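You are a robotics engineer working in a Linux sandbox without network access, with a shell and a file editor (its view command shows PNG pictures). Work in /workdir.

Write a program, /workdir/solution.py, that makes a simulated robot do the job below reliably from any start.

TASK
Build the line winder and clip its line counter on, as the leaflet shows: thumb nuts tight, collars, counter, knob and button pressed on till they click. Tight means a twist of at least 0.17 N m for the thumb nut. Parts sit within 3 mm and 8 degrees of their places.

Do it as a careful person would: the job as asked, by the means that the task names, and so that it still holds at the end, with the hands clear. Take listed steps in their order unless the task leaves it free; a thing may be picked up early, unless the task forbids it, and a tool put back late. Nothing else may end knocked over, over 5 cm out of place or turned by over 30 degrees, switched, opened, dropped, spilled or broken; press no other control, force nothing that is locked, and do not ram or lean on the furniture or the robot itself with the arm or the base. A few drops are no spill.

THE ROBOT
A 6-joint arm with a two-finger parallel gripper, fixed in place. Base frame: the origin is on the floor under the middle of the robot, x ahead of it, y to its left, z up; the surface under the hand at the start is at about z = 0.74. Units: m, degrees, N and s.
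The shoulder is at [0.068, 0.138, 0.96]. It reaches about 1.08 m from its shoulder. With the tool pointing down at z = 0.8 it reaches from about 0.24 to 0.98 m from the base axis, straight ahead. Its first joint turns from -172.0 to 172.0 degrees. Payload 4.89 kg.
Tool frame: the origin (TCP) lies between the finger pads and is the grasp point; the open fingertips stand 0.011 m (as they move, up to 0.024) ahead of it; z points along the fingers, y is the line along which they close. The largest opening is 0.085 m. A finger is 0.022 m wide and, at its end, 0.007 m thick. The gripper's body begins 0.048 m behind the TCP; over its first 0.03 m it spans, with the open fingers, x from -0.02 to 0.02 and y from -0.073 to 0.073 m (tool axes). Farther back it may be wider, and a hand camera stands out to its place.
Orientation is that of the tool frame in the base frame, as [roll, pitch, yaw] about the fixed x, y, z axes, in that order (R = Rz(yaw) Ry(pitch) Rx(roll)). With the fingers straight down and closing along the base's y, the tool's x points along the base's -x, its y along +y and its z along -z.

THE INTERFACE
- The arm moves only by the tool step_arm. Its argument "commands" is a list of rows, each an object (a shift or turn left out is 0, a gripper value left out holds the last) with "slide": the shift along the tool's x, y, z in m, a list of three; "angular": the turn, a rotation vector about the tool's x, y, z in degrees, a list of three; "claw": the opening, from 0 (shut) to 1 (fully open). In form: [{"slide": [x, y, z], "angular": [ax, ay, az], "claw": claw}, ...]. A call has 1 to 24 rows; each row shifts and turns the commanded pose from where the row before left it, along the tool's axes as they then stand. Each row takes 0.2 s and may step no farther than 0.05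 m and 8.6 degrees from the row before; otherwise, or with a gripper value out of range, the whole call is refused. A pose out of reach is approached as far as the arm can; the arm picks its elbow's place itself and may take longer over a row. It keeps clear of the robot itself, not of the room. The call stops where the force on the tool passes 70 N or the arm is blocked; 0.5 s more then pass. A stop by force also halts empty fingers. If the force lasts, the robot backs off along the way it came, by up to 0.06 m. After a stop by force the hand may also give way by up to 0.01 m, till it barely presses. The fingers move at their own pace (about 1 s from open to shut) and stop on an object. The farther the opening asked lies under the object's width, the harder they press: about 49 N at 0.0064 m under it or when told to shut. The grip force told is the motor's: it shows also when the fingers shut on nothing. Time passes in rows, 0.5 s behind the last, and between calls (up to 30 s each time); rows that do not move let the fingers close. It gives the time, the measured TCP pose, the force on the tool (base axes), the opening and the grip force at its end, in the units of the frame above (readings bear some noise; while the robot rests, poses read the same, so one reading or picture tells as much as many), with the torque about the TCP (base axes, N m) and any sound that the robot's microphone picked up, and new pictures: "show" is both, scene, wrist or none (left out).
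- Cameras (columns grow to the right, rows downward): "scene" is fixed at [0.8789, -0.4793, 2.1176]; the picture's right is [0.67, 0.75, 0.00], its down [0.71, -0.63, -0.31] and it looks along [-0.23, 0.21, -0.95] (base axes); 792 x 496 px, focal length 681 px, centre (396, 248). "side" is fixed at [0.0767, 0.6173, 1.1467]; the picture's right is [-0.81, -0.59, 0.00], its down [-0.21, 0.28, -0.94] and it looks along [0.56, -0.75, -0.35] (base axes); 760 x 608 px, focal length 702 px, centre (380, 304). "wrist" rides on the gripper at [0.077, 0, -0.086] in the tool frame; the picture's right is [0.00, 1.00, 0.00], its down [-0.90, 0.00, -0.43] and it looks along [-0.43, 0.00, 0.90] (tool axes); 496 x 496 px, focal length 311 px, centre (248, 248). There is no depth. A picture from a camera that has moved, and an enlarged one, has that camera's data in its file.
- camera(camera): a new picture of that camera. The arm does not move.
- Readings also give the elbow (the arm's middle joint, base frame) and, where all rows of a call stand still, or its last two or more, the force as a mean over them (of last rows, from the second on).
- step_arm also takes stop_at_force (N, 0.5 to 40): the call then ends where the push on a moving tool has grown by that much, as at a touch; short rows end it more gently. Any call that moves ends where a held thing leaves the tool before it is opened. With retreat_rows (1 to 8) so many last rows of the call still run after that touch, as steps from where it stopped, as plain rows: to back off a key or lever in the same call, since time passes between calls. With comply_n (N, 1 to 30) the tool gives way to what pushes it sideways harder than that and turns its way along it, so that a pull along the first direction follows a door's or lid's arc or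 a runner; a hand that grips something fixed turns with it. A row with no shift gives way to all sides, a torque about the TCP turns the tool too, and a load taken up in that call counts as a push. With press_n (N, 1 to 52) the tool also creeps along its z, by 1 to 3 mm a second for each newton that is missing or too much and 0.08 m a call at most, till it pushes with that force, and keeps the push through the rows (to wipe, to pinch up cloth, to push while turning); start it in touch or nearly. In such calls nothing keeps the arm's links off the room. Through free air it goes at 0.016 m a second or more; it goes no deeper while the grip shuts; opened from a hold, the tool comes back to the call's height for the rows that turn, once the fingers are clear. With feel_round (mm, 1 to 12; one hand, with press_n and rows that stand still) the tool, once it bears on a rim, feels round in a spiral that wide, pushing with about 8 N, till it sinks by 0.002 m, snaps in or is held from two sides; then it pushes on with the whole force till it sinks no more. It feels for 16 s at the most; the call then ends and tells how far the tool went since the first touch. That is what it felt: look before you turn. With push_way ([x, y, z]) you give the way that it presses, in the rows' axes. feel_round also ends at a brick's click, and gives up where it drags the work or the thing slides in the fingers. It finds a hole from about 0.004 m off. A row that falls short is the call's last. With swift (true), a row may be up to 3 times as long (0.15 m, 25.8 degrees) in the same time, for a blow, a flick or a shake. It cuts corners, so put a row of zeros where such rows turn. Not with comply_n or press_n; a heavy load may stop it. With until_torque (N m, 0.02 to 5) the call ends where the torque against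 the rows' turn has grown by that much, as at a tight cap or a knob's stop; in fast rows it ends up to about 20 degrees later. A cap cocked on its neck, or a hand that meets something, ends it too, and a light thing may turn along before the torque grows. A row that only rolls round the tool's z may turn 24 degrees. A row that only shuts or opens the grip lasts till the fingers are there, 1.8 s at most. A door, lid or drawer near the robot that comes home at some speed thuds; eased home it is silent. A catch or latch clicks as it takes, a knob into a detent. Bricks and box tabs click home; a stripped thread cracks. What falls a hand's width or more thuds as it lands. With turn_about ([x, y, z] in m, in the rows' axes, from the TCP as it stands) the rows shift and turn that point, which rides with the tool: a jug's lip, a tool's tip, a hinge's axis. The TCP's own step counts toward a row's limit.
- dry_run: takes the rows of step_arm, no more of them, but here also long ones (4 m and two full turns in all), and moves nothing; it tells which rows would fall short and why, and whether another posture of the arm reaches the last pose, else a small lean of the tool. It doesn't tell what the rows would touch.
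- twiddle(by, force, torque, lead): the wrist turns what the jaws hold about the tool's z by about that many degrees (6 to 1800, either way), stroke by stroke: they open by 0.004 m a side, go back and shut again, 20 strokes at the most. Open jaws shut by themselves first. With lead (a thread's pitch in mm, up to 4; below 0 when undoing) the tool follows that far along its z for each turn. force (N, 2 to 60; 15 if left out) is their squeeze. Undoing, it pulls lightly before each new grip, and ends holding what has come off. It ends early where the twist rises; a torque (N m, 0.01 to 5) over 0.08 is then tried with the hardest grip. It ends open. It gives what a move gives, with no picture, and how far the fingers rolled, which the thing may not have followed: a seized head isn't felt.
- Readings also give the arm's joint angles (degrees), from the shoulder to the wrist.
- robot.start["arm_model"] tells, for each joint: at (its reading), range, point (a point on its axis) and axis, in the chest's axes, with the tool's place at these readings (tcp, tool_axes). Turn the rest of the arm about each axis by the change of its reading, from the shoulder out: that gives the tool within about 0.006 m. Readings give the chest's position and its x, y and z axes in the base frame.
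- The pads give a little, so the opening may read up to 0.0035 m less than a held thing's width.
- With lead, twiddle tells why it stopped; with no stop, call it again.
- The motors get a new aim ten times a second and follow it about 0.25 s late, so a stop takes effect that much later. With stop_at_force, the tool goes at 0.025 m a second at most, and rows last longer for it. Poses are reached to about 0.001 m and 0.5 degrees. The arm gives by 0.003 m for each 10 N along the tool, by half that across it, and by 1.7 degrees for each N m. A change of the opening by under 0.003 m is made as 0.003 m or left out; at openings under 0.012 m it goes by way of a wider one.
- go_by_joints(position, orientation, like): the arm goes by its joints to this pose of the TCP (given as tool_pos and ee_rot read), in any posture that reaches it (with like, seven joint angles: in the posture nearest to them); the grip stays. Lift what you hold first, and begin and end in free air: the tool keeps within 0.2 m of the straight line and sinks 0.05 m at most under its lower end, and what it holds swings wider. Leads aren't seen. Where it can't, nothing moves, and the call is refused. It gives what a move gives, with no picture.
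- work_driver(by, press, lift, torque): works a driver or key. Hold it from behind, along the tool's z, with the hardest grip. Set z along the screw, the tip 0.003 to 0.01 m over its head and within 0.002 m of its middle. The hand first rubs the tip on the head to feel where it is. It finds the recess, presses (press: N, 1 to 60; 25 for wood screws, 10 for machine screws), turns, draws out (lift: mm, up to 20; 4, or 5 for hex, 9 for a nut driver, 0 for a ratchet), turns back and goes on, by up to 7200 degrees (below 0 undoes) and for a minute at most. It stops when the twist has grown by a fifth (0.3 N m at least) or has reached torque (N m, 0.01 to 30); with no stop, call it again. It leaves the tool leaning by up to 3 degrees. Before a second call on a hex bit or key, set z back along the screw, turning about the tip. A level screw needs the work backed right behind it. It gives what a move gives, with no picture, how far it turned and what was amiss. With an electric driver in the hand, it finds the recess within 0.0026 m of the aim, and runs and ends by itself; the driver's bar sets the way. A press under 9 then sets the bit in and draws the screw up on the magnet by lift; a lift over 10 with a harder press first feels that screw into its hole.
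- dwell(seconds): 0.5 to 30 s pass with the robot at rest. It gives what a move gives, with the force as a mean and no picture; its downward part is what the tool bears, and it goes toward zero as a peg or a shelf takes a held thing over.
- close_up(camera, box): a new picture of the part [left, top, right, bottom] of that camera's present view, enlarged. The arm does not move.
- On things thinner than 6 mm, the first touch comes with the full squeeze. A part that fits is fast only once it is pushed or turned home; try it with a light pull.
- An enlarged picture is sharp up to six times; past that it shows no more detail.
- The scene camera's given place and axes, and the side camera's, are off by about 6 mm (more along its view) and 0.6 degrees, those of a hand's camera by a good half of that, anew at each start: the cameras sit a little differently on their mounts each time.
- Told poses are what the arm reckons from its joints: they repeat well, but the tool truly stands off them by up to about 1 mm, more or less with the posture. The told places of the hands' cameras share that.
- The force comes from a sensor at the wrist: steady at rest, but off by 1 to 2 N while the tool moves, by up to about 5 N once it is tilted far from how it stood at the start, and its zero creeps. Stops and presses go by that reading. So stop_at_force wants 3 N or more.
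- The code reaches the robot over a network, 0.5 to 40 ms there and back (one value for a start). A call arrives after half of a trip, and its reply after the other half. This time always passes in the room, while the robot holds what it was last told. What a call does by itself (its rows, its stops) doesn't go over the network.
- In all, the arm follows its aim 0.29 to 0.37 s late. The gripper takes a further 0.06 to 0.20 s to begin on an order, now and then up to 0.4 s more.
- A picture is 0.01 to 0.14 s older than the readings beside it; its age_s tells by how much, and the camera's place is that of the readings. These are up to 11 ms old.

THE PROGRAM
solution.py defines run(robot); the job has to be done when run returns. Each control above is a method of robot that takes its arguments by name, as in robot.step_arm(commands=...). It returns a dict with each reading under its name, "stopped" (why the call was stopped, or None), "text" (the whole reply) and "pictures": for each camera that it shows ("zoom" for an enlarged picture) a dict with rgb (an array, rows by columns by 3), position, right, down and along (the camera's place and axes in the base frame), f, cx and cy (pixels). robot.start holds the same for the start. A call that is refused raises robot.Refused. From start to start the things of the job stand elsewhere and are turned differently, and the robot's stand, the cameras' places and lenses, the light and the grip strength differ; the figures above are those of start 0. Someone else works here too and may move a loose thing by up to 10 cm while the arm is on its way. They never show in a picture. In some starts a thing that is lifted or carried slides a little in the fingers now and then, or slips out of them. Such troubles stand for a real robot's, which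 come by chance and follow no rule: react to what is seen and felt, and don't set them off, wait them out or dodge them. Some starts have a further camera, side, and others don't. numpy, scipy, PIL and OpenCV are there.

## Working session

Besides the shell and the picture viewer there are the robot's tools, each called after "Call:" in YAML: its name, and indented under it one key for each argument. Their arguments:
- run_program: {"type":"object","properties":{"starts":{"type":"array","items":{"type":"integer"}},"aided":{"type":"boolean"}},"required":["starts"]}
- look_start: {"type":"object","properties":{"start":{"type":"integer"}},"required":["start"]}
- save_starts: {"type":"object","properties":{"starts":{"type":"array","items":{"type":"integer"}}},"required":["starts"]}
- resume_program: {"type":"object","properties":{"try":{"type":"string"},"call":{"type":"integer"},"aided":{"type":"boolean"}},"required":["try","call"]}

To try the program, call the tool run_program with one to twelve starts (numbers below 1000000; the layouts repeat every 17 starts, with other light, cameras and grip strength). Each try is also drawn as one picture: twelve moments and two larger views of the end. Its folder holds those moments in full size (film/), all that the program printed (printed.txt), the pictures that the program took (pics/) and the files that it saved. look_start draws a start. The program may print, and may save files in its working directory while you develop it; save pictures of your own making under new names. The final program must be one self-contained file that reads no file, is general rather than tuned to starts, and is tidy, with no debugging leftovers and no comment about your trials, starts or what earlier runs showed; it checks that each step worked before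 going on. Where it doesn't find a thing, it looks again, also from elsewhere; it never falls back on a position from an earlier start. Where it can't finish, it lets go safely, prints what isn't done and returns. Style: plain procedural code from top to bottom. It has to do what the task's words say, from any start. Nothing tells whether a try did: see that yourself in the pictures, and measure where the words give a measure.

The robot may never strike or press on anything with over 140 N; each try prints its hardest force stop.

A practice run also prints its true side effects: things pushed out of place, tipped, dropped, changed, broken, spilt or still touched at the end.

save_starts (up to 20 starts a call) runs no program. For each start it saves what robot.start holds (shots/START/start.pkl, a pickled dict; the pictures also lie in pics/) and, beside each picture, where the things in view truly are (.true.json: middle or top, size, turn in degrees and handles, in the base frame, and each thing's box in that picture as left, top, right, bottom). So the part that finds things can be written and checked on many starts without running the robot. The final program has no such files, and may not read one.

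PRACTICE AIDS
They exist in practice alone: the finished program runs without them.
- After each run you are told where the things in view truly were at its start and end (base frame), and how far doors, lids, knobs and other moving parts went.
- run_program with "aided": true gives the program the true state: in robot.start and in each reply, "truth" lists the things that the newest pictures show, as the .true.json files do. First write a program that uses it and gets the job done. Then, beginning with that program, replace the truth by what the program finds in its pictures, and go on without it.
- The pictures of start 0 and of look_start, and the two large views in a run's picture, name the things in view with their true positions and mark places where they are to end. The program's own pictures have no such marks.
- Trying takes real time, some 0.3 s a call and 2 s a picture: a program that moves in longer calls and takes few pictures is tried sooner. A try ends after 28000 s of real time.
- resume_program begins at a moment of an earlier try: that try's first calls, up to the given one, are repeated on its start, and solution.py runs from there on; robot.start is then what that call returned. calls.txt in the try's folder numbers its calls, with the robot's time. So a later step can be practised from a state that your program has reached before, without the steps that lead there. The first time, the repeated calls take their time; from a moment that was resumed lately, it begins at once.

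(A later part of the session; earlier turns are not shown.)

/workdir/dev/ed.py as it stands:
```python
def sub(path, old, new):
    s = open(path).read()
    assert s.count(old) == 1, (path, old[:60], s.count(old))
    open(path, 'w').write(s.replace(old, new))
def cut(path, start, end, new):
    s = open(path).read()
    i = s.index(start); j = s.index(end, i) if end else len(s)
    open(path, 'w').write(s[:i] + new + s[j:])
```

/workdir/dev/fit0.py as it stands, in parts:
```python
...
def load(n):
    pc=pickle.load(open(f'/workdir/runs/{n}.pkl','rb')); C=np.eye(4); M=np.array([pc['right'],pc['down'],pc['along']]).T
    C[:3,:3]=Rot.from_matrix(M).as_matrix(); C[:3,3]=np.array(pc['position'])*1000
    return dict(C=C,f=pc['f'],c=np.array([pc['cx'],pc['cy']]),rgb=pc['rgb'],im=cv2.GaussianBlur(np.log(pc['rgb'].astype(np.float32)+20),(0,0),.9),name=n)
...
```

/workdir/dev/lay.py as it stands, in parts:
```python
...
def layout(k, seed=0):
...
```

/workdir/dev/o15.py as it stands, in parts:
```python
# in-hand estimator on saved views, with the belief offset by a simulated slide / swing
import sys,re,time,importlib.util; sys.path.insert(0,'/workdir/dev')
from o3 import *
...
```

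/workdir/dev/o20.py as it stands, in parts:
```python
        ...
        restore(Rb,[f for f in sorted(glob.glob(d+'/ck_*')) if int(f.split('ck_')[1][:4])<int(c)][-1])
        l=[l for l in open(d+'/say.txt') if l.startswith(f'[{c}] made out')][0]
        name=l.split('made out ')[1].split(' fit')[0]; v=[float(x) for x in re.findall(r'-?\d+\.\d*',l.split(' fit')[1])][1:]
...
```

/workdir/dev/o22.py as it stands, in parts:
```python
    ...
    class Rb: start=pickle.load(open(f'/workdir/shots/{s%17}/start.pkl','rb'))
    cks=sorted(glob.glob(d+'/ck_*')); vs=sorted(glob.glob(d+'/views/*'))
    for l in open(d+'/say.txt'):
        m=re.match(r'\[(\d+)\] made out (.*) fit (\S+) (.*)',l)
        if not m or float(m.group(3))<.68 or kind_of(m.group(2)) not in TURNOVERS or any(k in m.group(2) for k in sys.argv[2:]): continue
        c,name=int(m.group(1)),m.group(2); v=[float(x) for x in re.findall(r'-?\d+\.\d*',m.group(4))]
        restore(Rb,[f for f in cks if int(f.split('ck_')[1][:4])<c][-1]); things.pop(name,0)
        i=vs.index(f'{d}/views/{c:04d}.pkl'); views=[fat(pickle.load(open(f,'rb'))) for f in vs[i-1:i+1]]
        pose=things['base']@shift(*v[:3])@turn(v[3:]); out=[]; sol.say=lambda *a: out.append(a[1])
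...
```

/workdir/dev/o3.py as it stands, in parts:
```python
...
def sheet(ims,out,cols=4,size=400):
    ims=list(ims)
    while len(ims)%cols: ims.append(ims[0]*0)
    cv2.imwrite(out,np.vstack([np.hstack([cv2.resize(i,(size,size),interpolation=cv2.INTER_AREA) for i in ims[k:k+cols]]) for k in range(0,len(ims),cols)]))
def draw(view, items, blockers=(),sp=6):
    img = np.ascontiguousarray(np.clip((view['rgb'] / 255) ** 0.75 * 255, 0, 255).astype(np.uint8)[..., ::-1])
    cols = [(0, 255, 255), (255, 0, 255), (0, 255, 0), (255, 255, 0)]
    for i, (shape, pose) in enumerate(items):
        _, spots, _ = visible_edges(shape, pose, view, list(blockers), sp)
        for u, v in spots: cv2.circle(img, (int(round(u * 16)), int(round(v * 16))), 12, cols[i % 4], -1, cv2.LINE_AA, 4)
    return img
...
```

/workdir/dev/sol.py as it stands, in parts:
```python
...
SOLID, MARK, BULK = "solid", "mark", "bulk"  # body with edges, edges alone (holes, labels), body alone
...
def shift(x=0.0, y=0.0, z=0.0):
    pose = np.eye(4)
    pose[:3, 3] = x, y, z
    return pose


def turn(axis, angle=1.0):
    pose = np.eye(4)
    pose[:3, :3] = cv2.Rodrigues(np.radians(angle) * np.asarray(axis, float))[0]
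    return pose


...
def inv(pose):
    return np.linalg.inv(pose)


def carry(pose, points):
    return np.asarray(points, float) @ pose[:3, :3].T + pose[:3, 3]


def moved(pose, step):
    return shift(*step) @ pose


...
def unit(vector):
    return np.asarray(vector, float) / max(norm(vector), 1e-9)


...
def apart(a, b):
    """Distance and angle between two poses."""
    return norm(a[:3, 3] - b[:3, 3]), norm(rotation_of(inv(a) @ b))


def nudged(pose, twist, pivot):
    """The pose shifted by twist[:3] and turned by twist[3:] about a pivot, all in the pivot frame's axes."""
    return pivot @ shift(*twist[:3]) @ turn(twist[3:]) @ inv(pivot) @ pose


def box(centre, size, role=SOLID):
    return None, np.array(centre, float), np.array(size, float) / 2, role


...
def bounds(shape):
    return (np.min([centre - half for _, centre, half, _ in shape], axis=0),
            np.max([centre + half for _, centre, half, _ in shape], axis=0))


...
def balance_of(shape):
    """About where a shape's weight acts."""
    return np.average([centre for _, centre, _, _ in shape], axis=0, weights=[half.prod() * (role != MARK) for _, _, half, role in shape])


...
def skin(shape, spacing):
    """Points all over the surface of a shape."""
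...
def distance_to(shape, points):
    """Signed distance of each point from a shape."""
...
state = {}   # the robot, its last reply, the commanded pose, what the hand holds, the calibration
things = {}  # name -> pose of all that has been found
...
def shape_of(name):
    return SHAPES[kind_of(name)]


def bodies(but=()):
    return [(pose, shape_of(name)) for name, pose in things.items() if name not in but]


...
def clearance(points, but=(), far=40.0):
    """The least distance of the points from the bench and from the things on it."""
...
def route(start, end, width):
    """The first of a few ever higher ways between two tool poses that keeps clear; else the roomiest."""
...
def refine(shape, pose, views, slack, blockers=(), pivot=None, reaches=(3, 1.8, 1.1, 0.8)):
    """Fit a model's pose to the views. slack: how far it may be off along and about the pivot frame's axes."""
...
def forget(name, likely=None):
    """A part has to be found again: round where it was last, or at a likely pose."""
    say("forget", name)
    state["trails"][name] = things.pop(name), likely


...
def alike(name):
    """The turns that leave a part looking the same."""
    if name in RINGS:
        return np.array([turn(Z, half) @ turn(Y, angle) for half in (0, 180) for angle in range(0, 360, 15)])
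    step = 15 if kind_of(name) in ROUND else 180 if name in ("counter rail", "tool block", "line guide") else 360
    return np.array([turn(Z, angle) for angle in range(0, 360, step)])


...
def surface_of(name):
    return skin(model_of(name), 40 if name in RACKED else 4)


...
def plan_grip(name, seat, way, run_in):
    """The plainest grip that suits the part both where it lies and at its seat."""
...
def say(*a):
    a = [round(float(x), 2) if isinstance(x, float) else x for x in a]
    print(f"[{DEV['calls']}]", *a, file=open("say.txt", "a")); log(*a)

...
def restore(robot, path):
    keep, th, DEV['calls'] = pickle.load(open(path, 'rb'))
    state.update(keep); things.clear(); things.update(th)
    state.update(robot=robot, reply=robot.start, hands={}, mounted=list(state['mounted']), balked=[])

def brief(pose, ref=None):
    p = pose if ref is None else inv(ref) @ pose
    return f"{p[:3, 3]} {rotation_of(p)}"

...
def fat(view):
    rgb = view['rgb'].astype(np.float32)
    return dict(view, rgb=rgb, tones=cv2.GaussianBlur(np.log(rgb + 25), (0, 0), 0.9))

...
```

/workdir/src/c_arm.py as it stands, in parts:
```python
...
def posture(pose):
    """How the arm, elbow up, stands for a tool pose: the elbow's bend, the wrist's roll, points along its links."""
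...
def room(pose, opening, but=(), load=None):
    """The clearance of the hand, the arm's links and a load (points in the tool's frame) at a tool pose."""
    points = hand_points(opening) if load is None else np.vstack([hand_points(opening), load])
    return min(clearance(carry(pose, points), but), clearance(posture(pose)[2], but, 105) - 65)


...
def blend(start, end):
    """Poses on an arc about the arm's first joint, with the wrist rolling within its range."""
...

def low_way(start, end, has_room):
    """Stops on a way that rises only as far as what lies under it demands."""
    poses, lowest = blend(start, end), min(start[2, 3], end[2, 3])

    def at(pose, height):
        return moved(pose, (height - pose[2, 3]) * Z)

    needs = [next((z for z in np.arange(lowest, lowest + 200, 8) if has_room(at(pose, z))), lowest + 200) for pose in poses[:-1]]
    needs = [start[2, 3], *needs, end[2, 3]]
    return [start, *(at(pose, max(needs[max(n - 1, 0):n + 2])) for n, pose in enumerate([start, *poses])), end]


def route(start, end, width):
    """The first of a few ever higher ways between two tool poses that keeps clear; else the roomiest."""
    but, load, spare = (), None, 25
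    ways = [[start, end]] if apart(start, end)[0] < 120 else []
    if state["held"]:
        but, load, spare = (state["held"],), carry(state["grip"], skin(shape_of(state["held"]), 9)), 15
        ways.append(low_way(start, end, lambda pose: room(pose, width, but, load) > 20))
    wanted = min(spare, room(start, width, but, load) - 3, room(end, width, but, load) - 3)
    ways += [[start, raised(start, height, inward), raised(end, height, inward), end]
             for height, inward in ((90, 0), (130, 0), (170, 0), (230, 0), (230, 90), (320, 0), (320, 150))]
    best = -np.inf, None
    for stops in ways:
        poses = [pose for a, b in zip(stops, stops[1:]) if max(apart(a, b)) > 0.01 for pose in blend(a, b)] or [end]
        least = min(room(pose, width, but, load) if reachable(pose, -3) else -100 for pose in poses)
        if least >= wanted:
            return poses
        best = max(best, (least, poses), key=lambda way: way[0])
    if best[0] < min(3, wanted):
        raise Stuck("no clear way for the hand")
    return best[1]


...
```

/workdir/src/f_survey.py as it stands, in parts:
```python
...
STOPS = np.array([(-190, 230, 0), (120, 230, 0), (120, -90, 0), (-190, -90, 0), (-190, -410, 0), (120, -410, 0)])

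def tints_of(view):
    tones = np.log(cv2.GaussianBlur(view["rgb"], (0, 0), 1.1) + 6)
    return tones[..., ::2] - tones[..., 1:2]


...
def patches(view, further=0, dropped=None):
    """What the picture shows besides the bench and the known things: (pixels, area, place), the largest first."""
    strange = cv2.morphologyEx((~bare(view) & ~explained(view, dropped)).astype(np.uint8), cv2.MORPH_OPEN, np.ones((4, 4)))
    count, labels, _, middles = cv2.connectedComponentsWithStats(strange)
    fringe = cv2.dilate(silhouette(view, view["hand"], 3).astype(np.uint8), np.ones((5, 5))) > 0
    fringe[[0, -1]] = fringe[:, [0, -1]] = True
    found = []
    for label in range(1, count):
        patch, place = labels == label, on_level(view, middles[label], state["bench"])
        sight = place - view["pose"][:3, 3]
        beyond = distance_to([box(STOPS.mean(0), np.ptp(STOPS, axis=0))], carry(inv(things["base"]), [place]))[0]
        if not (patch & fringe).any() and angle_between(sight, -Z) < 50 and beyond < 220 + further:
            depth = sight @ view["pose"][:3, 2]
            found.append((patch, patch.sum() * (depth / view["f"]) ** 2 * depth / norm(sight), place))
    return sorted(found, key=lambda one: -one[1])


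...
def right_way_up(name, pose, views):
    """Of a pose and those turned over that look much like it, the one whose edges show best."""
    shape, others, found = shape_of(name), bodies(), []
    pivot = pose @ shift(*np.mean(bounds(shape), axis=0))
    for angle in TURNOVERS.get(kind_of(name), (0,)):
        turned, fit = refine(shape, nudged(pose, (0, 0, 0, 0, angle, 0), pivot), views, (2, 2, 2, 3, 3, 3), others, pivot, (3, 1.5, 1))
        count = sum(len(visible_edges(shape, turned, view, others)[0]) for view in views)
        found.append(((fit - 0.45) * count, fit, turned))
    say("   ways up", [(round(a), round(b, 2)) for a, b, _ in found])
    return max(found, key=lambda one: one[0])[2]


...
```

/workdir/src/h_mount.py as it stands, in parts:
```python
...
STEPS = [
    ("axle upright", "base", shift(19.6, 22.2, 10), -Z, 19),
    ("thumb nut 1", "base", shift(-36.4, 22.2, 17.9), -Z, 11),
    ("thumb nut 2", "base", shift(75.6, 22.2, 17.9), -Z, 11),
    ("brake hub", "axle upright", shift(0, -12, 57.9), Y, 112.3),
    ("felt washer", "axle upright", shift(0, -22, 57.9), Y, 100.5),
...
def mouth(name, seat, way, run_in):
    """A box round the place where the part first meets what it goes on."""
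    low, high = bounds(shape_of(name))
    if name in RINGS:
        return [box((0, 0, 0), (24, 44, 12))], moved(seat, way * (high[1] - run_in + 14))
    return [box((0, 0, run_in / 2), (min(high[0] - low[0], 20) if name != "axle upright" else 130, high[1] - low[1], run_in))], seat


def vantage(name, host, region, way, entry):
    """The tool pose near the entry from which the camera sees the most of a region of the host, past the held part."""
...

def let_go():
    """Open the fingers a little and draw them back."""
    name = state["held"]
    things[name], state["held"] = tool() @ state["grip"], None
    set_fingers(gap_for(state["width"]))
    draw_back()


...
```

View /workdir/m0.png

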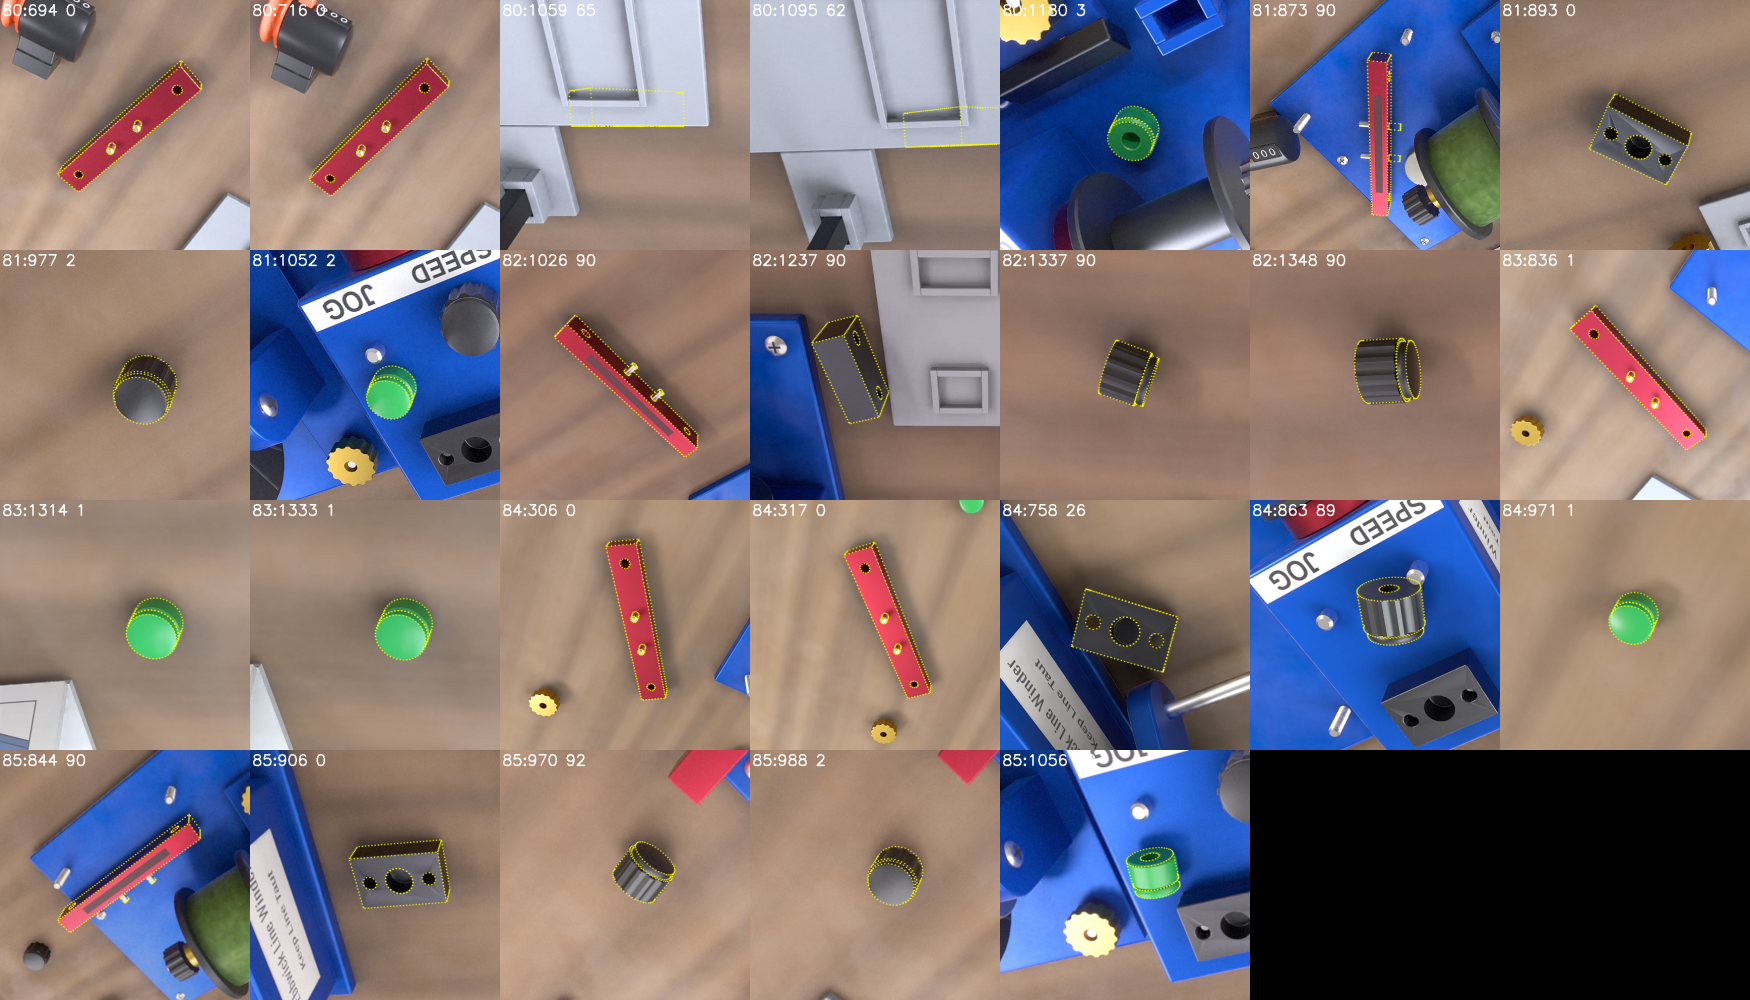

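```bash
cd /workdir && python3 - <<'E'
import sys; sys.path.insert(0,'/workdir/dev')
from ed import *
F='src/f_survey.py'
sub(F,"pivot = pose @ shift(*np.mean(bounds(shape), axis=0))","pivot = pose @ shift(*balance_of(shape))")
E
dev/build.sh dev/x8.py; cd dev && python3 o22.py 021 block knob
```

```text
1981 solution.py
80 694 counter rail 0 -> 0 [(378, 0.96), (-43, 0.39), (331, 0.96), (18, 0.48)]
80 716 counter rail 0 -> 0 [(381, 0.96), (-58, 0.37), (344, 0.98), (2, 0.45)]
80 753 thumb nut 3 43 -> 41 [(63, 0.67), (-40, 0.37)]
80 808 thumb nut 4 177 -> 176 [(185, 0.77), (63, 0.62)]
80 832 thumb nut 4 0 -> 1 [(82, 0.67), (-28, 0.4)]
80 1180 jog button 3 -> 3 [(154, 0.85), (117, 0.71)]
81 162 thumb nut 1 90 -> 89 [(160, 0.84), (37, 0.52)]
81 181 thumb nut 2 178 -> 177 [(166, 0.76), (59, 0.63)]
81 873 counter rail 90 -> 90 [(276, 0.83), (-91, 0.33), (325, 0.89), (-68, 0.35)]
81 1052 jog button 1 -> 2 [(161, 0.87), (22, 0.51)]
82 100 thumb nut 1 0 -> 2 [(71, 0.66), (-38, 0.38)]
82 189 thumb nut 2 179 -> 178 [(159, 0.75), (56, 0.62)]
82 428 thumb nut 2 1 -> 2 [(76, 0.67), (-33, 0.39)]
82 1026 counter rail 90 -> 90 [(329, 0.87), (-118, 0.29), (304, 0.87), (-44, 0.38)]
83 108 thumb nut 1 176 -> 177 [(133, 0.72), (38, 0.58)]
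83 132 thumb nut 2 178 -> 178 [(147, 0.73), (51, 0.61)]
83 228 thumb nut 2 1 -> 1 [(79, 0.7), (-18, 0.41)]
83 836 counter rail 1 -> 1 [(338, 0.9), (-113, 0.3), (322, 0.94), (76, 0.56)]
83 883 thumb nut 3 175 -> 175 [(147, 0.75), (46, 0.6)]
83 1314 jog button 1 -> 1 [(202, 0.91), (93, 0.63)]
83 1333 jog button 1 -> 1 [(204, 0.92), (72, 0.6)]
84 306 counter rail 0 -> 0 [(364, 0.94), (-74, 0.35), (324, 0.95), (-19, 0.42)]
84 317 counter rail 0 -> 0 [(375, 0.96), (-190, 0.18), (336, 0.98), (-24, 0.42)]
84 365 thumb nut 3 90 -> 90 [(148, 0.77), (71, 0.64)]
84 443 thumb nut 4 178 -> 178 [(165, 0.78), (50, 0.61)]
84 971 jog button 1 -> 1 [(175, 0.91), (69, 0.61)]
85 232 thumb nut 2 89 -> 89 [(168, 0.78), (79, 0.64)]
85 251 thumb nut 2 179 -> 177 [(168, 0.77), (46, 0.59)]
85 281 thumb nut 2 44 -> 43 [(66, 0.66), (-9, 0.43)]
85 844 counter rail 90 -> 90 [(276, 0.88), (-88, 0.29), (223, 0.78), (-38, 0.38)]
85 1056 jog button 91 -> 90 [(222, 0.9), (64, 0.6)]
```

View /workdir/m0.png

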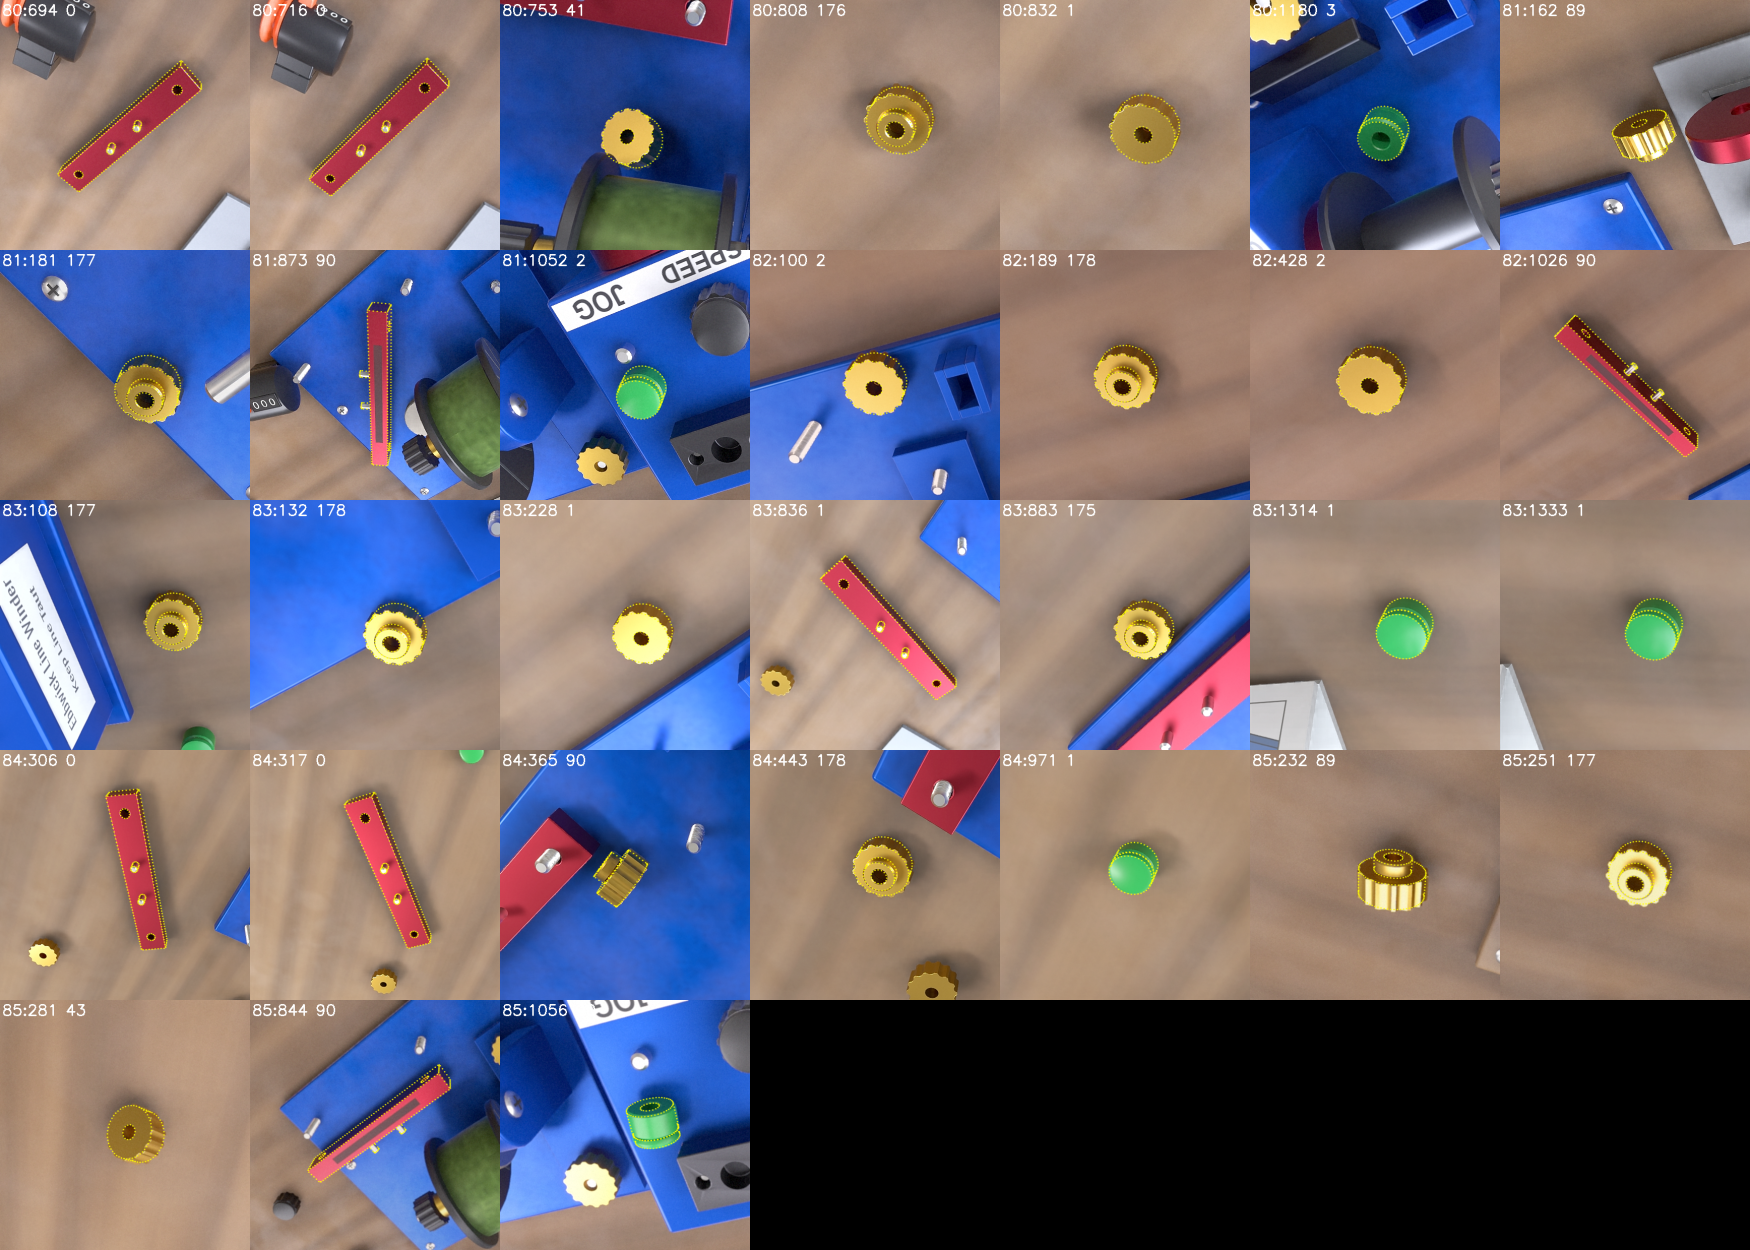

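```bash
cd /workdir/dev && cat > /tmp/t.py <<'E'
import sys; sys.path.insert(0,'/workdir/dev')
from lay import *
import glob,re
d='/workdir/runs/021_start80'; c=1180; name='jog button'
class Rb: start=pickle.load(open('/workdir/shots/12/start.pkl','rb'))
cks=sorted(glob.glob(d+'/ck_*')); vs=sorted(glob.glob(d+'/views/*'))
l=[l for l in open(d+'/say.txt') if l.startswith(f'[{c}] made')][0]; v=[float(x) for x in re.findall(r'-?\d+\.\d*',l.split('fit')[1])][1:]
restore(Rb,[f for f in cks if int(f.split('ck_')[1][:4])<c][-1]); things.pop(name,0)
i=vs.index(f'{d}/views/{c:04d}.pkl'); views=[fat(pickle.load(open(f,'rb'))) for f in vs[i-1:i+1]]
pose=things['base']@shift(*v[:3])@turn(v[3:]); shape=shape_of(name); pv=pose@shift(*balance_of(shape))
p,f=refine(shape,nudged(pose,(0,0,0,0,180,0),pv),views,(2,2,2,3,3,3),bodies(),pv,(3,1.5,1)); print(f,brief(p,things['base']))
ims=[draw(w,[]) for w in views]+[draw(w,[(shape,p)]) for w in views]
ims=[cv2.resize(i[150:350,150:350],(500,500),interpolation=cv2.INTER_CUBIC) for i in ims]
sheet(ims,'/workdir/m0.png',4,450)
E
python3 /tmp/t.py
```

```text
0.7083501219749451 [-38.38  78.7   22.6 ] [ -68.34 -165.55    0.94]
```

View /workdir/m0.png

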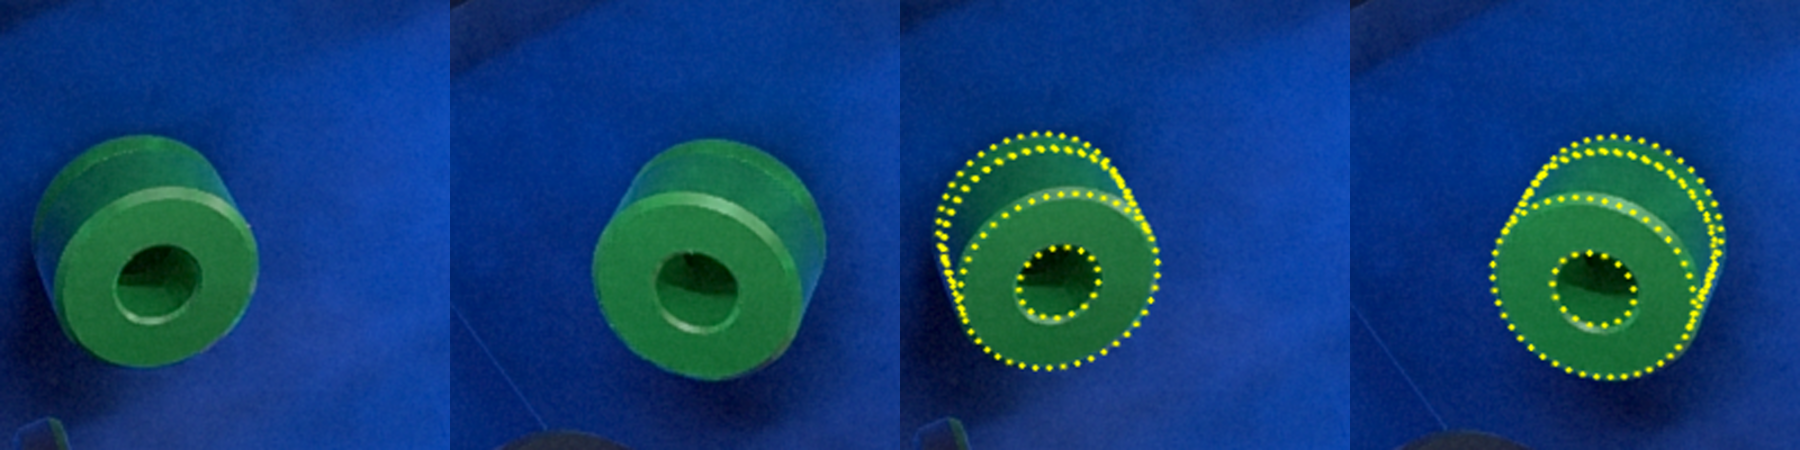

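```bash
cd /workdir && python3 - <<'E'
import sys; sys.path.insert(0,'/workdir/dev')
from ed import *
F='src/f_survey.py'
sub(F,'''the one whose edges show best."""
    shape, others, found = shape_of(name), bodies(), []
''','''the one whose edges show best. Holes count most."""
    shape, others, found = shape_of(name) + 3 * [piece for piece in shape_of(name) if piece[3] == MARK], bodies(), []
''')
sub(F,"views, (2, 2, 2, 3, 3, 3), others, pivot, (3, 1.5, 1))","views, (2, 2, 2, 1, 1, 1), others, pivot, (3, 1.5, 1))")
E
dev/build.sh dev/x8.py; cd dev && python3 o22.py 021 | awk '{print}' | cut -c1-110 | grep -v "nut . 1[78]"
```

```text
1981 solution.py
80 694 counter rail 0 -> 0 [(456, 0.96), (-188, 0.23), (416, 0.97), (-161, 0.27)]
80 716 counter rail 0 -> 0 [(459, 0.96), (-168, 0.25), (419, 0.97), (-141, 0.29)]
80 753 thumb nut 3 43 -> 42 [(124, 0.75), (-66, 0.34)]
80 832 thumb nut 4 0 -> 1 [(165, 0.77), (-81, 0.34)]
80 1059 tool block 65 -> 65 [(633, 0.88), (285, 0.79)]
80 1095 tool block 62 -> 62 [(606, 0.88), (266, 0.78)]
80 1180 jog button 3 -> 178 [(155, 0.85), (216, 0.81)]
81 162 thumb nut 1 90 -> 90 [(230, 0.86), (22, 0.48)]
81 873 counter rail 90 -> 90 [(257, 0.74), (-210, 0.22), (302, 0.81), (-142, 0.28)]
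81 893 tool block 0 -> 0 [(703, 1.0), (397, 0.99)]
81 977 speed knob 1 -> 1 [(222, 0.89), (88, 0.6)]
81 1052 jog button 1 -> 1 [(163, 0.87), (-49, 0.36)]
82 100 thumb nut 1 0 -> 1 [(132, 0.74), (-96, 0.3)]
82 428 thumb nut 2 1 -> 2 [(147, 0.75), (-104, 0.3)]
82 1026 counter rail 90 -> 90 [(350, 0.83), (-189, 0.24), (324, 0.82), (-137, 0.28)]
82 1237 tool block 90 -> 90 [(504, 0.91), (269, 0.7)]
82 1337 speed knob 90 -> 90 [(261, 0.92), (114, 0.65)]
82 1348 speed knob 90 -> 90 [(335, 0.95), (72, 0.56)]
83 228 thumb nut 2 1 -> 1 [(154, 0.8), (-67, 0.35)]
83 836 counter rail 1 -> 1 [(435, 0.94), (-170, 0.26), (405, 0.95), (-24, 0.42)]
83 1314 jog button 1 -> 1 [(202, 0.91), (45, 0.52)]
83 1333 jog button 1 -> 1 [(206, 0.92), (34, 0.5)]
84 306 counter rail 0 -> 0 [(444, 0.95), (-148, 0.27), (403, 0.96), (-57, 0.38)]
84 317 counter rail 0 -> 0 [(456, 0.97), (-225, 0.18), (417, 0.99), (-210, 0.21)]
84 365 thumb nut 3 90 -> 90 [(204, 0.79), (122, 0.69)]
84 758 tool block 25 -> 26 [(728, 0.98), (427, 0.98)]
84 863 speed knob 89 -> 89 [(307, 0.92), (41, 0.53)]
84 971 jog button 1 -> 1 [(175, 0.91), (-3, 0.45)]
85 232 thumb nut 2 89 -> 89 [(243, 0.82), (74, 0.58)]
85 281 thumb nut 2 44 -> 44 [(136, 0.76), (18, 0.48)]
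85 844 counter rail 90 -> 90 [(231, 0.77), (-118, 0.28), (190, 0.69), (-94, 0.3)]
85 906 tool block 0 -> 0 [(767, 1.0), (445, 0.99)]
85 970 speed knob 91 -> 92 [(193, 0.88), (65, 0.56)]
85 988 speed knob 1 -> 1 [(183, 0.86), (53, 0.55)]
85 1056 jog button 91 -> 89 [(319, 0.93), (37, 0.54)]
```

```bash
cd /workdir && python3 - <<'E'
import sys; sys.path.insert(0,'/workdir/dev')
from ed import *
sub('src/h_mount.py','''                let_go()
                forget(name)
                return''','''                let_go()
                forget(name, things[name])
                return''')
E
dev/build.sh dev/x8.py; cat > dev/o23.py <<'E'
from lay import *
import time
for k in map(int,sys.argv[1:]):
    layout(k,1); things['leaflet']=things['base']@shift(150,50,0)@turn(Y,28.6); out=[]; tr=tv=0
    for name,host,seat,way,run_in in STEPS:
        seat, way = things[host] @ seat, things[host][:3, :3] @ way
        plan=plan_grip(name,seat,way,run_in)
        if plan:
            g,w,pick,place=plan
            state.update(held=name,grip=inv(pick)@things[name]); st=min((inv(pick)@things[name]@a for a in alike(name)),key=lambda p:apart(p,g)[1]); state['grip']=st
            state['reply']=dict(state['reply'],grip_width=w/1000)
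            t=time.time(); v=vantage(name,host,mouth(name,seat,way,run_in),way,moved(place,-way*(run_in+4))); tv=max(tv,time.time()-t)
            t=time.time(); r=route(moved(pick,28*Z),v,w); tr=max(tr,time.time()-t)
            low=[carry(p@g,surface_of(name))[:,2].min()-740 for p in r]
            gap=[clearance(carry(p@g,surface_of(name)),(name,),200) for p in r]
            rows=sum(int(max(1,np.ceil(apart(a,b)[0]/19),np.ceil(apart(a,b)[1]/8.3))) for a,b in zip([moved(pick,28*Z)]+r,r))
            out.append(f'{name.split()[-1][:5]} {max(low):.0f}/{max(gap):.0f}/{rows}'); state['held']=None
        things[name]=seat
    print(k,f'{tv:.1f} {tr:.1f}',' '.join(out),flush=True)
E
cd dev; (python3 o23.py 0 2 4 6 8 10 > /tmp/a.txt 2>&1 & python3 o23.py 1 5 9 11 13 16 > /tmp/b.txt 2>&1; wait; cat /tmp/a.txt /tmp/b.txt)
```

```text
1981 solution.py
0 0.5 0.3 uprig 108/49/29 1 76/45/21 2 45/36/14 hub 114/60/32 washe 114/68/30 spool 35/33/14 space 70/60/18 colla 67/40/24 disc 37/37/10 spool 48/34/16 colla 82/54/13 rail 60/46/21 3 60/52/19 4 132/53/27 shoe 116/54/40 block 100/33/13 guide 98/56/20 knob 108/52/13 butto 140/60/26
2 0.6 0.5 uprig 212/36/43 1 84/38/19 2 100/53/28 hub 114/49/28 washe 114/67/28 spool 57/46/18 space 70/41/17 colla 67/46/22 disc 37/35/8 spool 48/41/14 colla 74/49/11 rail 60/35/22 3 60/45/15 4 60/40/13 shoe 60/36/14 count 65/30/20 block 100/51/21 guide 98/53/20 knob 116/50/25 butto 140/53/31
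4 0.6 0.7 uprig 108/45/28 1 92/67/20 2 92/55/20 hub 99/99/26 washe 114/67/32 spool 35/33/14 space 70/61/18 colla 67/40/24 disc 37/27/8 spool 48/41/15 colla 74/49/11 rail 60/31/19 3 60/44/15 4 132/61/31 shoe 60/34/21 count 65/37/33 block 100/36/24 guide 98/53/20 knob 100/44/23 butto 116/44/13
6 0.6 0.5 uprig 164/53/36 1 100/54/24 2 92/52/22 hub 114/57/32 washe 113/67/32 spool 35/33/14 space 70/61/18 colla 67/40/24 disc 37/37/8 spool 48/41/14 colla 74/50/11 rail 60/46/15 3 124/51/33 4 51/38/12 block 100/36/25 guide 98/53/20 knob 132/54/29 butto 140/58/27
8 0.6 0.5 uprig 108/49/30 1 60/51/22 2 108/51/24 hub 114/57/30 washe 114/67/30 spool 41/33/14 space 70/61/18 colla 67/44/24 disc 37/37/8 spool 48/41/15 colla 74/49/11 rail 60/36/20 3 52/43/15 4 52/43/13 shoe 116/34/28 count 65/32/21 block 100/44/27 guide 98/52/20 knob 132/54/31 butto 132/58/24
10 0.6 0.4 uprig 108/51/31 1 100/33/18 2 92/52/33 hub 114/58/32 washe 114/67/30 spool 41/33/15 space 70/48/18 colla 67/42/24 disc 37/37/8 spool 48/41/14 colla 74/49/11 rail 132/36/20 3 92/52/27 4 60/42/26 shoe 60/31/23 block 124/54/21 guide 98/53/20 knob 100/60/25 butto 100/56/21
1 0.6 0.7 uprig 108/44/30 1 58/42/12 2 92/50/29 hub 114/58/32 washe 114/67/32 spool 35/33/14 space 70/61/18 colla 67/40/24 disc 37/37/8 spool 48/41/14 colla 74/49/11 rail 60/35/16 3 140/53/24 4 100/53/34 shoe 76/35/29 count 67/29/23 block 100/37/19 guide 98/53/20 knob 108/41/23 butto 124/44/23
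Traceback (most recent call last):
  File "/workdir/dev/o23.py", line 13, in <module>
    t=time.time(); r=route(moved(pick,28*Z),v,w); tr=max(tr,time.time()-t)
                     ~~~~~^^^^^^^^^^^^^^^^^^^^^^
  File "/workdir/dev/sol.py", line 510, in route
    raise Stuck("no clear way for the hand")
sol.Stuck: no clear way for the hand
```

```bash
cd /workdir && python3 - <<'E'
import sys; sys.path.insert(0,'/workdir/dev')
from ed import *
A='src/c_arm.py'
cut(A,'def low_way(','    wanted = min(spare','''def joined(stops):
    return [pose for a, b in zip(stops, stops[1:]) if max(apart(a, b)) > 0.01 for pose in blend(a, b)] or stops[-1:]


def low_way(stops, room_at):
    """Stops on a way that rises only as far as what lies under it demands."""
    def at(pose, height):
        return moved(pose, (height - pose[2, 3]) * Z)

    poses, lowest = [stops[0], *joined(stops)], min(stops[0][2, 3], stops[-1][2, 3])
    needs = [poses[0][2, 3], *[lowest] * (len(poses) - 2), poses[-1][2, 3]]
    for n in range(1, len(poses) - 1):
        while (lack := 20 - room_at(at(poses[n], needs[n]))) > 0 and needs[n] < lowest + 220:
            needs[n] += max(8, lack)
    return [poses[0], *(at(pose, max(needs[max(n - 1, 0):n + 2])) for n, pose in enumerate(poses)), poses[-1]]


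def low_ways(start, end, room_at):
    """Ways to carry a part: straight or round what stands between, the lowest first."""
    poses, across = blend(start, end), unit(np.cross(end[:3, 3] - start[:3, 3], Z))
    ways = [low_way([start, end], room_at)]
    for aside in (70, -70, 130, -130) if len(poses) > 4 else ():
        bends = [moved(poses[n], aside * across) for n in (len(poses) // 6, -1 - len(poses) // 5)]
        if all(beyond_stops(bend[:3, 3]) < 40 for bend in bends):
            ways.append(low_way([start, *bends, end], room_at))
    return sorted(ways, key=lambda stops: sum(stop[2, 3] - min(start[2, 3], end[2, 3]) + 20 for stop in stops))


def route(start, end, width):
    """The first of a few ever higher ways between two tool poses that keeps clear; else the roomiest."""
    but, load, spare = (), None, 25
    ways = [[start, end]] if apart(start, end)[0] < 120 else []
    if state["held"]:
        but, load, spare = (state["held"],), carry(state["grip"], skin(shape_of(state["held"]), 9)), 15
        ways += low_ways(start, end, lambda pose: room(pose, width, but, load))
''')
sub(A,'''        poses = [pose for a, b in zip(stops, stops[1:]) if max(apart(a, b)) > 0.01 for pose in blend(a, b)] or [end]
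''','''        poses = joined(stops)
''')
F='src/f_survey.py'
sub(F,'''        beyond = distance_to([box(STOPS.mean(0), np.ptp(STOPS, axis=0))], carry(inv(things["base"]), [place]))[0]
''','')
sub(F,"and beyond < 220 + further:","and beyond_stops(place) < 220 + further:")
sub(F,'''def tints_of(view):''','''def beyond_stops(place):
    """How far a place lies outside the ring of stops from which the bench is surveyed."""
    return distance_to([box(STOPS.mean(0), np.ptp(STOPS, axis=0))], carry(inv(things["base"]), [place]) * (1, 1, 0))[0]


def tints_of(view):''')
s=open('dev/o23.py').read()
s=s.replace("t=time.time(); r=route(moved(pick,28*Z),v,w); tr=max(tr,time.time()-t)","""t=time.time()
            try: r=route(moved(pick,28*Z),v,w); tr=max(tr,time.time()-t)
            except Stuck: out.append(f'{name} NOWAY {carry(inv(things["base"]),pick[:3,3])} {posture(pick)[:2]} {posture(v)[:2]}'); state['held']=None; things[name]=seat; continue""")
open('dev/o23.py','w').write(s)
E
dev/build.sh dev/x8.py; cd dev; (python3 o23.py 0 2 4 6 8 10 12 14 > /tmp/a.txt 2>&1 & python3 o23.py 1 3 5 7 9 11 13 15 16 > /tmp/b.txt 2>&1; wait; cat /tmp/a.txt /tmp/b.txt)
```

```text
2001 solution.py
0 0.6 0.8 uprig 104/50/29 1 58/38/22 2 45/36/14 hub 98/57/34 washe 74/52/34 spool 35/33/14 space 70/60/18 colla 67/40/24 disc 37/37/10 spool 52/34/16 colla 48/48/18 rail 58/46/21 3 64/48/19 4 56/46/27 shoe 63/42/47 block 107/33/13 guide 83/45/34 knob 109/52/13 butto 105/43/29
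2 0.6 1.1 uprig 176/46/43 1 77/36/19 2 102/56/32 hub 97/57/34 washe 74/52/34 spool 64/44/18 space 70/44/24 colla 67/40/26 disc 37/35/8 spool 33/32/20 colla 77/50/12 rail 60/40/32 3 60/46/15 4 58/43/15 shoe 60/41/30 count 66/46/31 block 104/53/19 guide 82/42/32 knob 117/51/25 butto 106/47/33
4 0.6 1.7 uprig 104/46/28 1 58/42/29 2 56/45/24 hub 98/58/34 washe 73/51/36 spool 35/33/14 space 70/61/18 colla 67/40/24 disc 37/27/8 spool 40/32/21 colla 75/50/12 rail 57/33/26 3 56/44/15 4 81/44/34 shoe 57/34/21 count 65/37/35 block 106/50/46 guide 82/42/30 knob 103/44/23 butto 116/46/14
6 0.6 1.6 uprig 168/53/38 1 60/49/24 2 45/32/22 hub 94/53/34 washe 71/48/35 spool 35/33/14 space 70/61/18 colla 67/40/24 disc 37/37/8 spool 48/41/14 colla 74/50/12 rail 54/40/15 3 58/38/25 4 51/38/12 block 106/31/35 guide 82/42/30 knob 103/42/35 butto 108/43/33
8 0.6 1.4 uprig 106/48/29 1 58/51/22 2 109/53/22 hub 94/53/33 washe 73/51/34 spool 41/33/14 space 70/61/18 colla 67/44/24 disc 37/37/8 spool 48/41/15 colla 76/50/12 rail 56/36/20 3 55/46/15 4 51/41/10 shoe 62/44/33 count 66/31/24 block 106/36/31 guide 82/42/32 knob 113/46/39 butto 109/44/31
10 0.6 1.0 uprig 105/51/31 1 78/37/26 2 48/36/32 hub 97/57/34 washe 74/52/34 spool 41/33/15 space 70/48/18 colla 67/42/24 disc 37/37/8 spool 48/41/14 colla 77/50/12 rail 61/41/28 3 54/40/25 4 63/44/25 shoe 55/32/33 block 121/55/19 guide 82/42/32 knob 103/60/25 butto 100/58/21
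12 0.6 0.8 uprig 109/48/33 1 58/39/15 2 88/41/18 hub 97/57/34 washe 73/51/34 spool 35/33/14 space 70/61/18 colla 67/40/24 disc 37/32/8 spool 51/33/17 colla 77/50/12 rail 57/42/13 3 84/49/26 4 57/50/27 shoe 48/35/21 count 67/35/21 block 108/37/23 guide 82/42/32 knob 98/56/27 butto 112/47/16
14 0.6 1.8 uprig 103/55/29 1 52/38/15 2 78/41/20 hub 98/58/34 washe 74/52/34 spool 35/29/14 space 70/61/18 colla 67/40/24 disc 37/32/8 spool 48/41/15 colla 75/50/12 rail 58/29/11 3 56/39/27 4 51/47/16 shoe 62/43/23 count 66/31/36 block 107/33/32 guide 82/42/30 knob 113/43/35 butto 114/56/24
1 0.6 1.5 uprig 103/46/29 1 58/42/12 2 45/36/28 hub 97/57/34 washe 73/51/34 spool 35/33/14 space 70/61/18 colla 67/40/24 disc 37/37/8 spool 33/32/20 colla 76/50/12 rail 55/34/32 3 99/49/33 4 55/38/29 shoe 116/39/45 count 61/38/38 block 106/37/30 guide 82/42/32 knob 113/41/23 butto 113/56/30
3 0.6 1.2 uprig 108/48/29 1 67/50/18 2 97/47/27 hub 98/57/36 washe 84/60/36 spool 41/32/14 space 70/61/18 colla 67/40/24 disc 37/37/8 spool 48/41/14 colla 77/50/12 rail 57/35/12 3 56/44/11 4 57/45/29 shoe 66/47/33 count 69/38/31 block 104/44/38 guide 83/46/32 knob 126/50/27 butto 100/52/37
5 0.6 0.8 uprig 104/47/29 1 58/42/22 2 109/50/21 hub 98/57/34 washe 84/60/36 spool 35/33/14 space 70/61/18 colla 67/40/24 disc 37/36/8 spool 33/32/20 colla 76/50/12 rail 59/44/34 3 53/45/15 4 56/45/8 shoe 60/44/31 count 61/38/22 tool block NOWAY [202.07 282.91  28.04] (np.float64(32.15141099961144), np.float64(121.73843118341418)) (np.float64(87.07167816581904), np.float64(82.86542920441161)) guide 82/36/30 knob 103/62/31 butto 101/49/15
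7 0.7 1.2 uprig 111/56/29 1 58/43/16 2 109/50/22 hub 98/58/34 washe 73/51/34 spool 41/31/15 space 70/57/18 colla 67/42/24 disc 37/37/8 spool 48/41/14 colla 75/50/12 rail 57/33/12 3 57/45/21 4 60/36/25 shoe 60/44/13 count 68/48/24 block 105/33/39 guide 82/42/30 knob 103/48/31 butto 134/53/35
9 0.6 0.8 uprig 174/47/41 1 58/39/18 2 112/56/21 hub 97/57/34 washe 73/51/34 spool 35/33/14 space 70/58/18 colla 67/40/24 disc 37/37/8 spool 51/35/16 colla 77/50/12 rail 63/46/19 3 56/46/24 4 54/48/16 shoe 63/35/11 count 65/37/20 block 105/50/31 guide 82/42/32 knob 113/42/30 butto 111/38/15
11 0.6 0.8 uprig 104/43/34 1 58/41/28 2 110/50/24 hub 98/58/34 washe 73/51/34 spool 41/29/14 space 70/61/18 colla 67/40/24 disc 37/31/8 spool 48/41/14 colla 75/50/12 rail 58/44/32 3 55/47/25 4 102/46/36 shoe 66/49/33 count 65/38/32 block 108/37/33 guide 82/38/30 knob 103/51/29 butto 109/52/17
13 0.6 1.1 uprig 103/45/31 1 58/39/18 2 45/36/30 hub 118/57/32 washe 81/43/36 spool 35/33/14 space 70/61/18 colla 67/44/24 disc 37/37/8 spool 48/41/14 colla 76/50/12 rail 84/33/26 3 55/41/19 4 64/44/22 shoe 57/41/32 count 73/46/31 block 105/34/33 guide 82/42/32 knob 100/47/27 butto 120/44/39
15 0.6 1.3 uprig 104/47/29 1 58/46/12 2 97/39/25 hub 97/57/34 washe 84/60/36 spool 35/25/14 space 70/61/18 colla 67/40/24 disc 37/37/10 spool 53/34/16 colla 48/48/18 rail 57/35/19 3 58/47/11 4 54/47/15 shoe 61/33/41 count 66/38/40 block 105/34/34 guide 83/45/34 knob 102/46/13 butto 102/47/28
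16 0.6 1.2 uprig 104/46/31 1 58/36/26 2 45/34/30 hub 96/56/34 washe 74/52/34 spool 35/33/14 space 70/61/18 colla 67/40/24 disc 37/37/10 spool 53/36/18 colla 48/48/20 rail 57/39/19 3 96/46/28 4 100/51/41 shoe 60/45/31 block 108/28/16 guide 81/42/33 knob 100/57/29 butto 114/45/37
```

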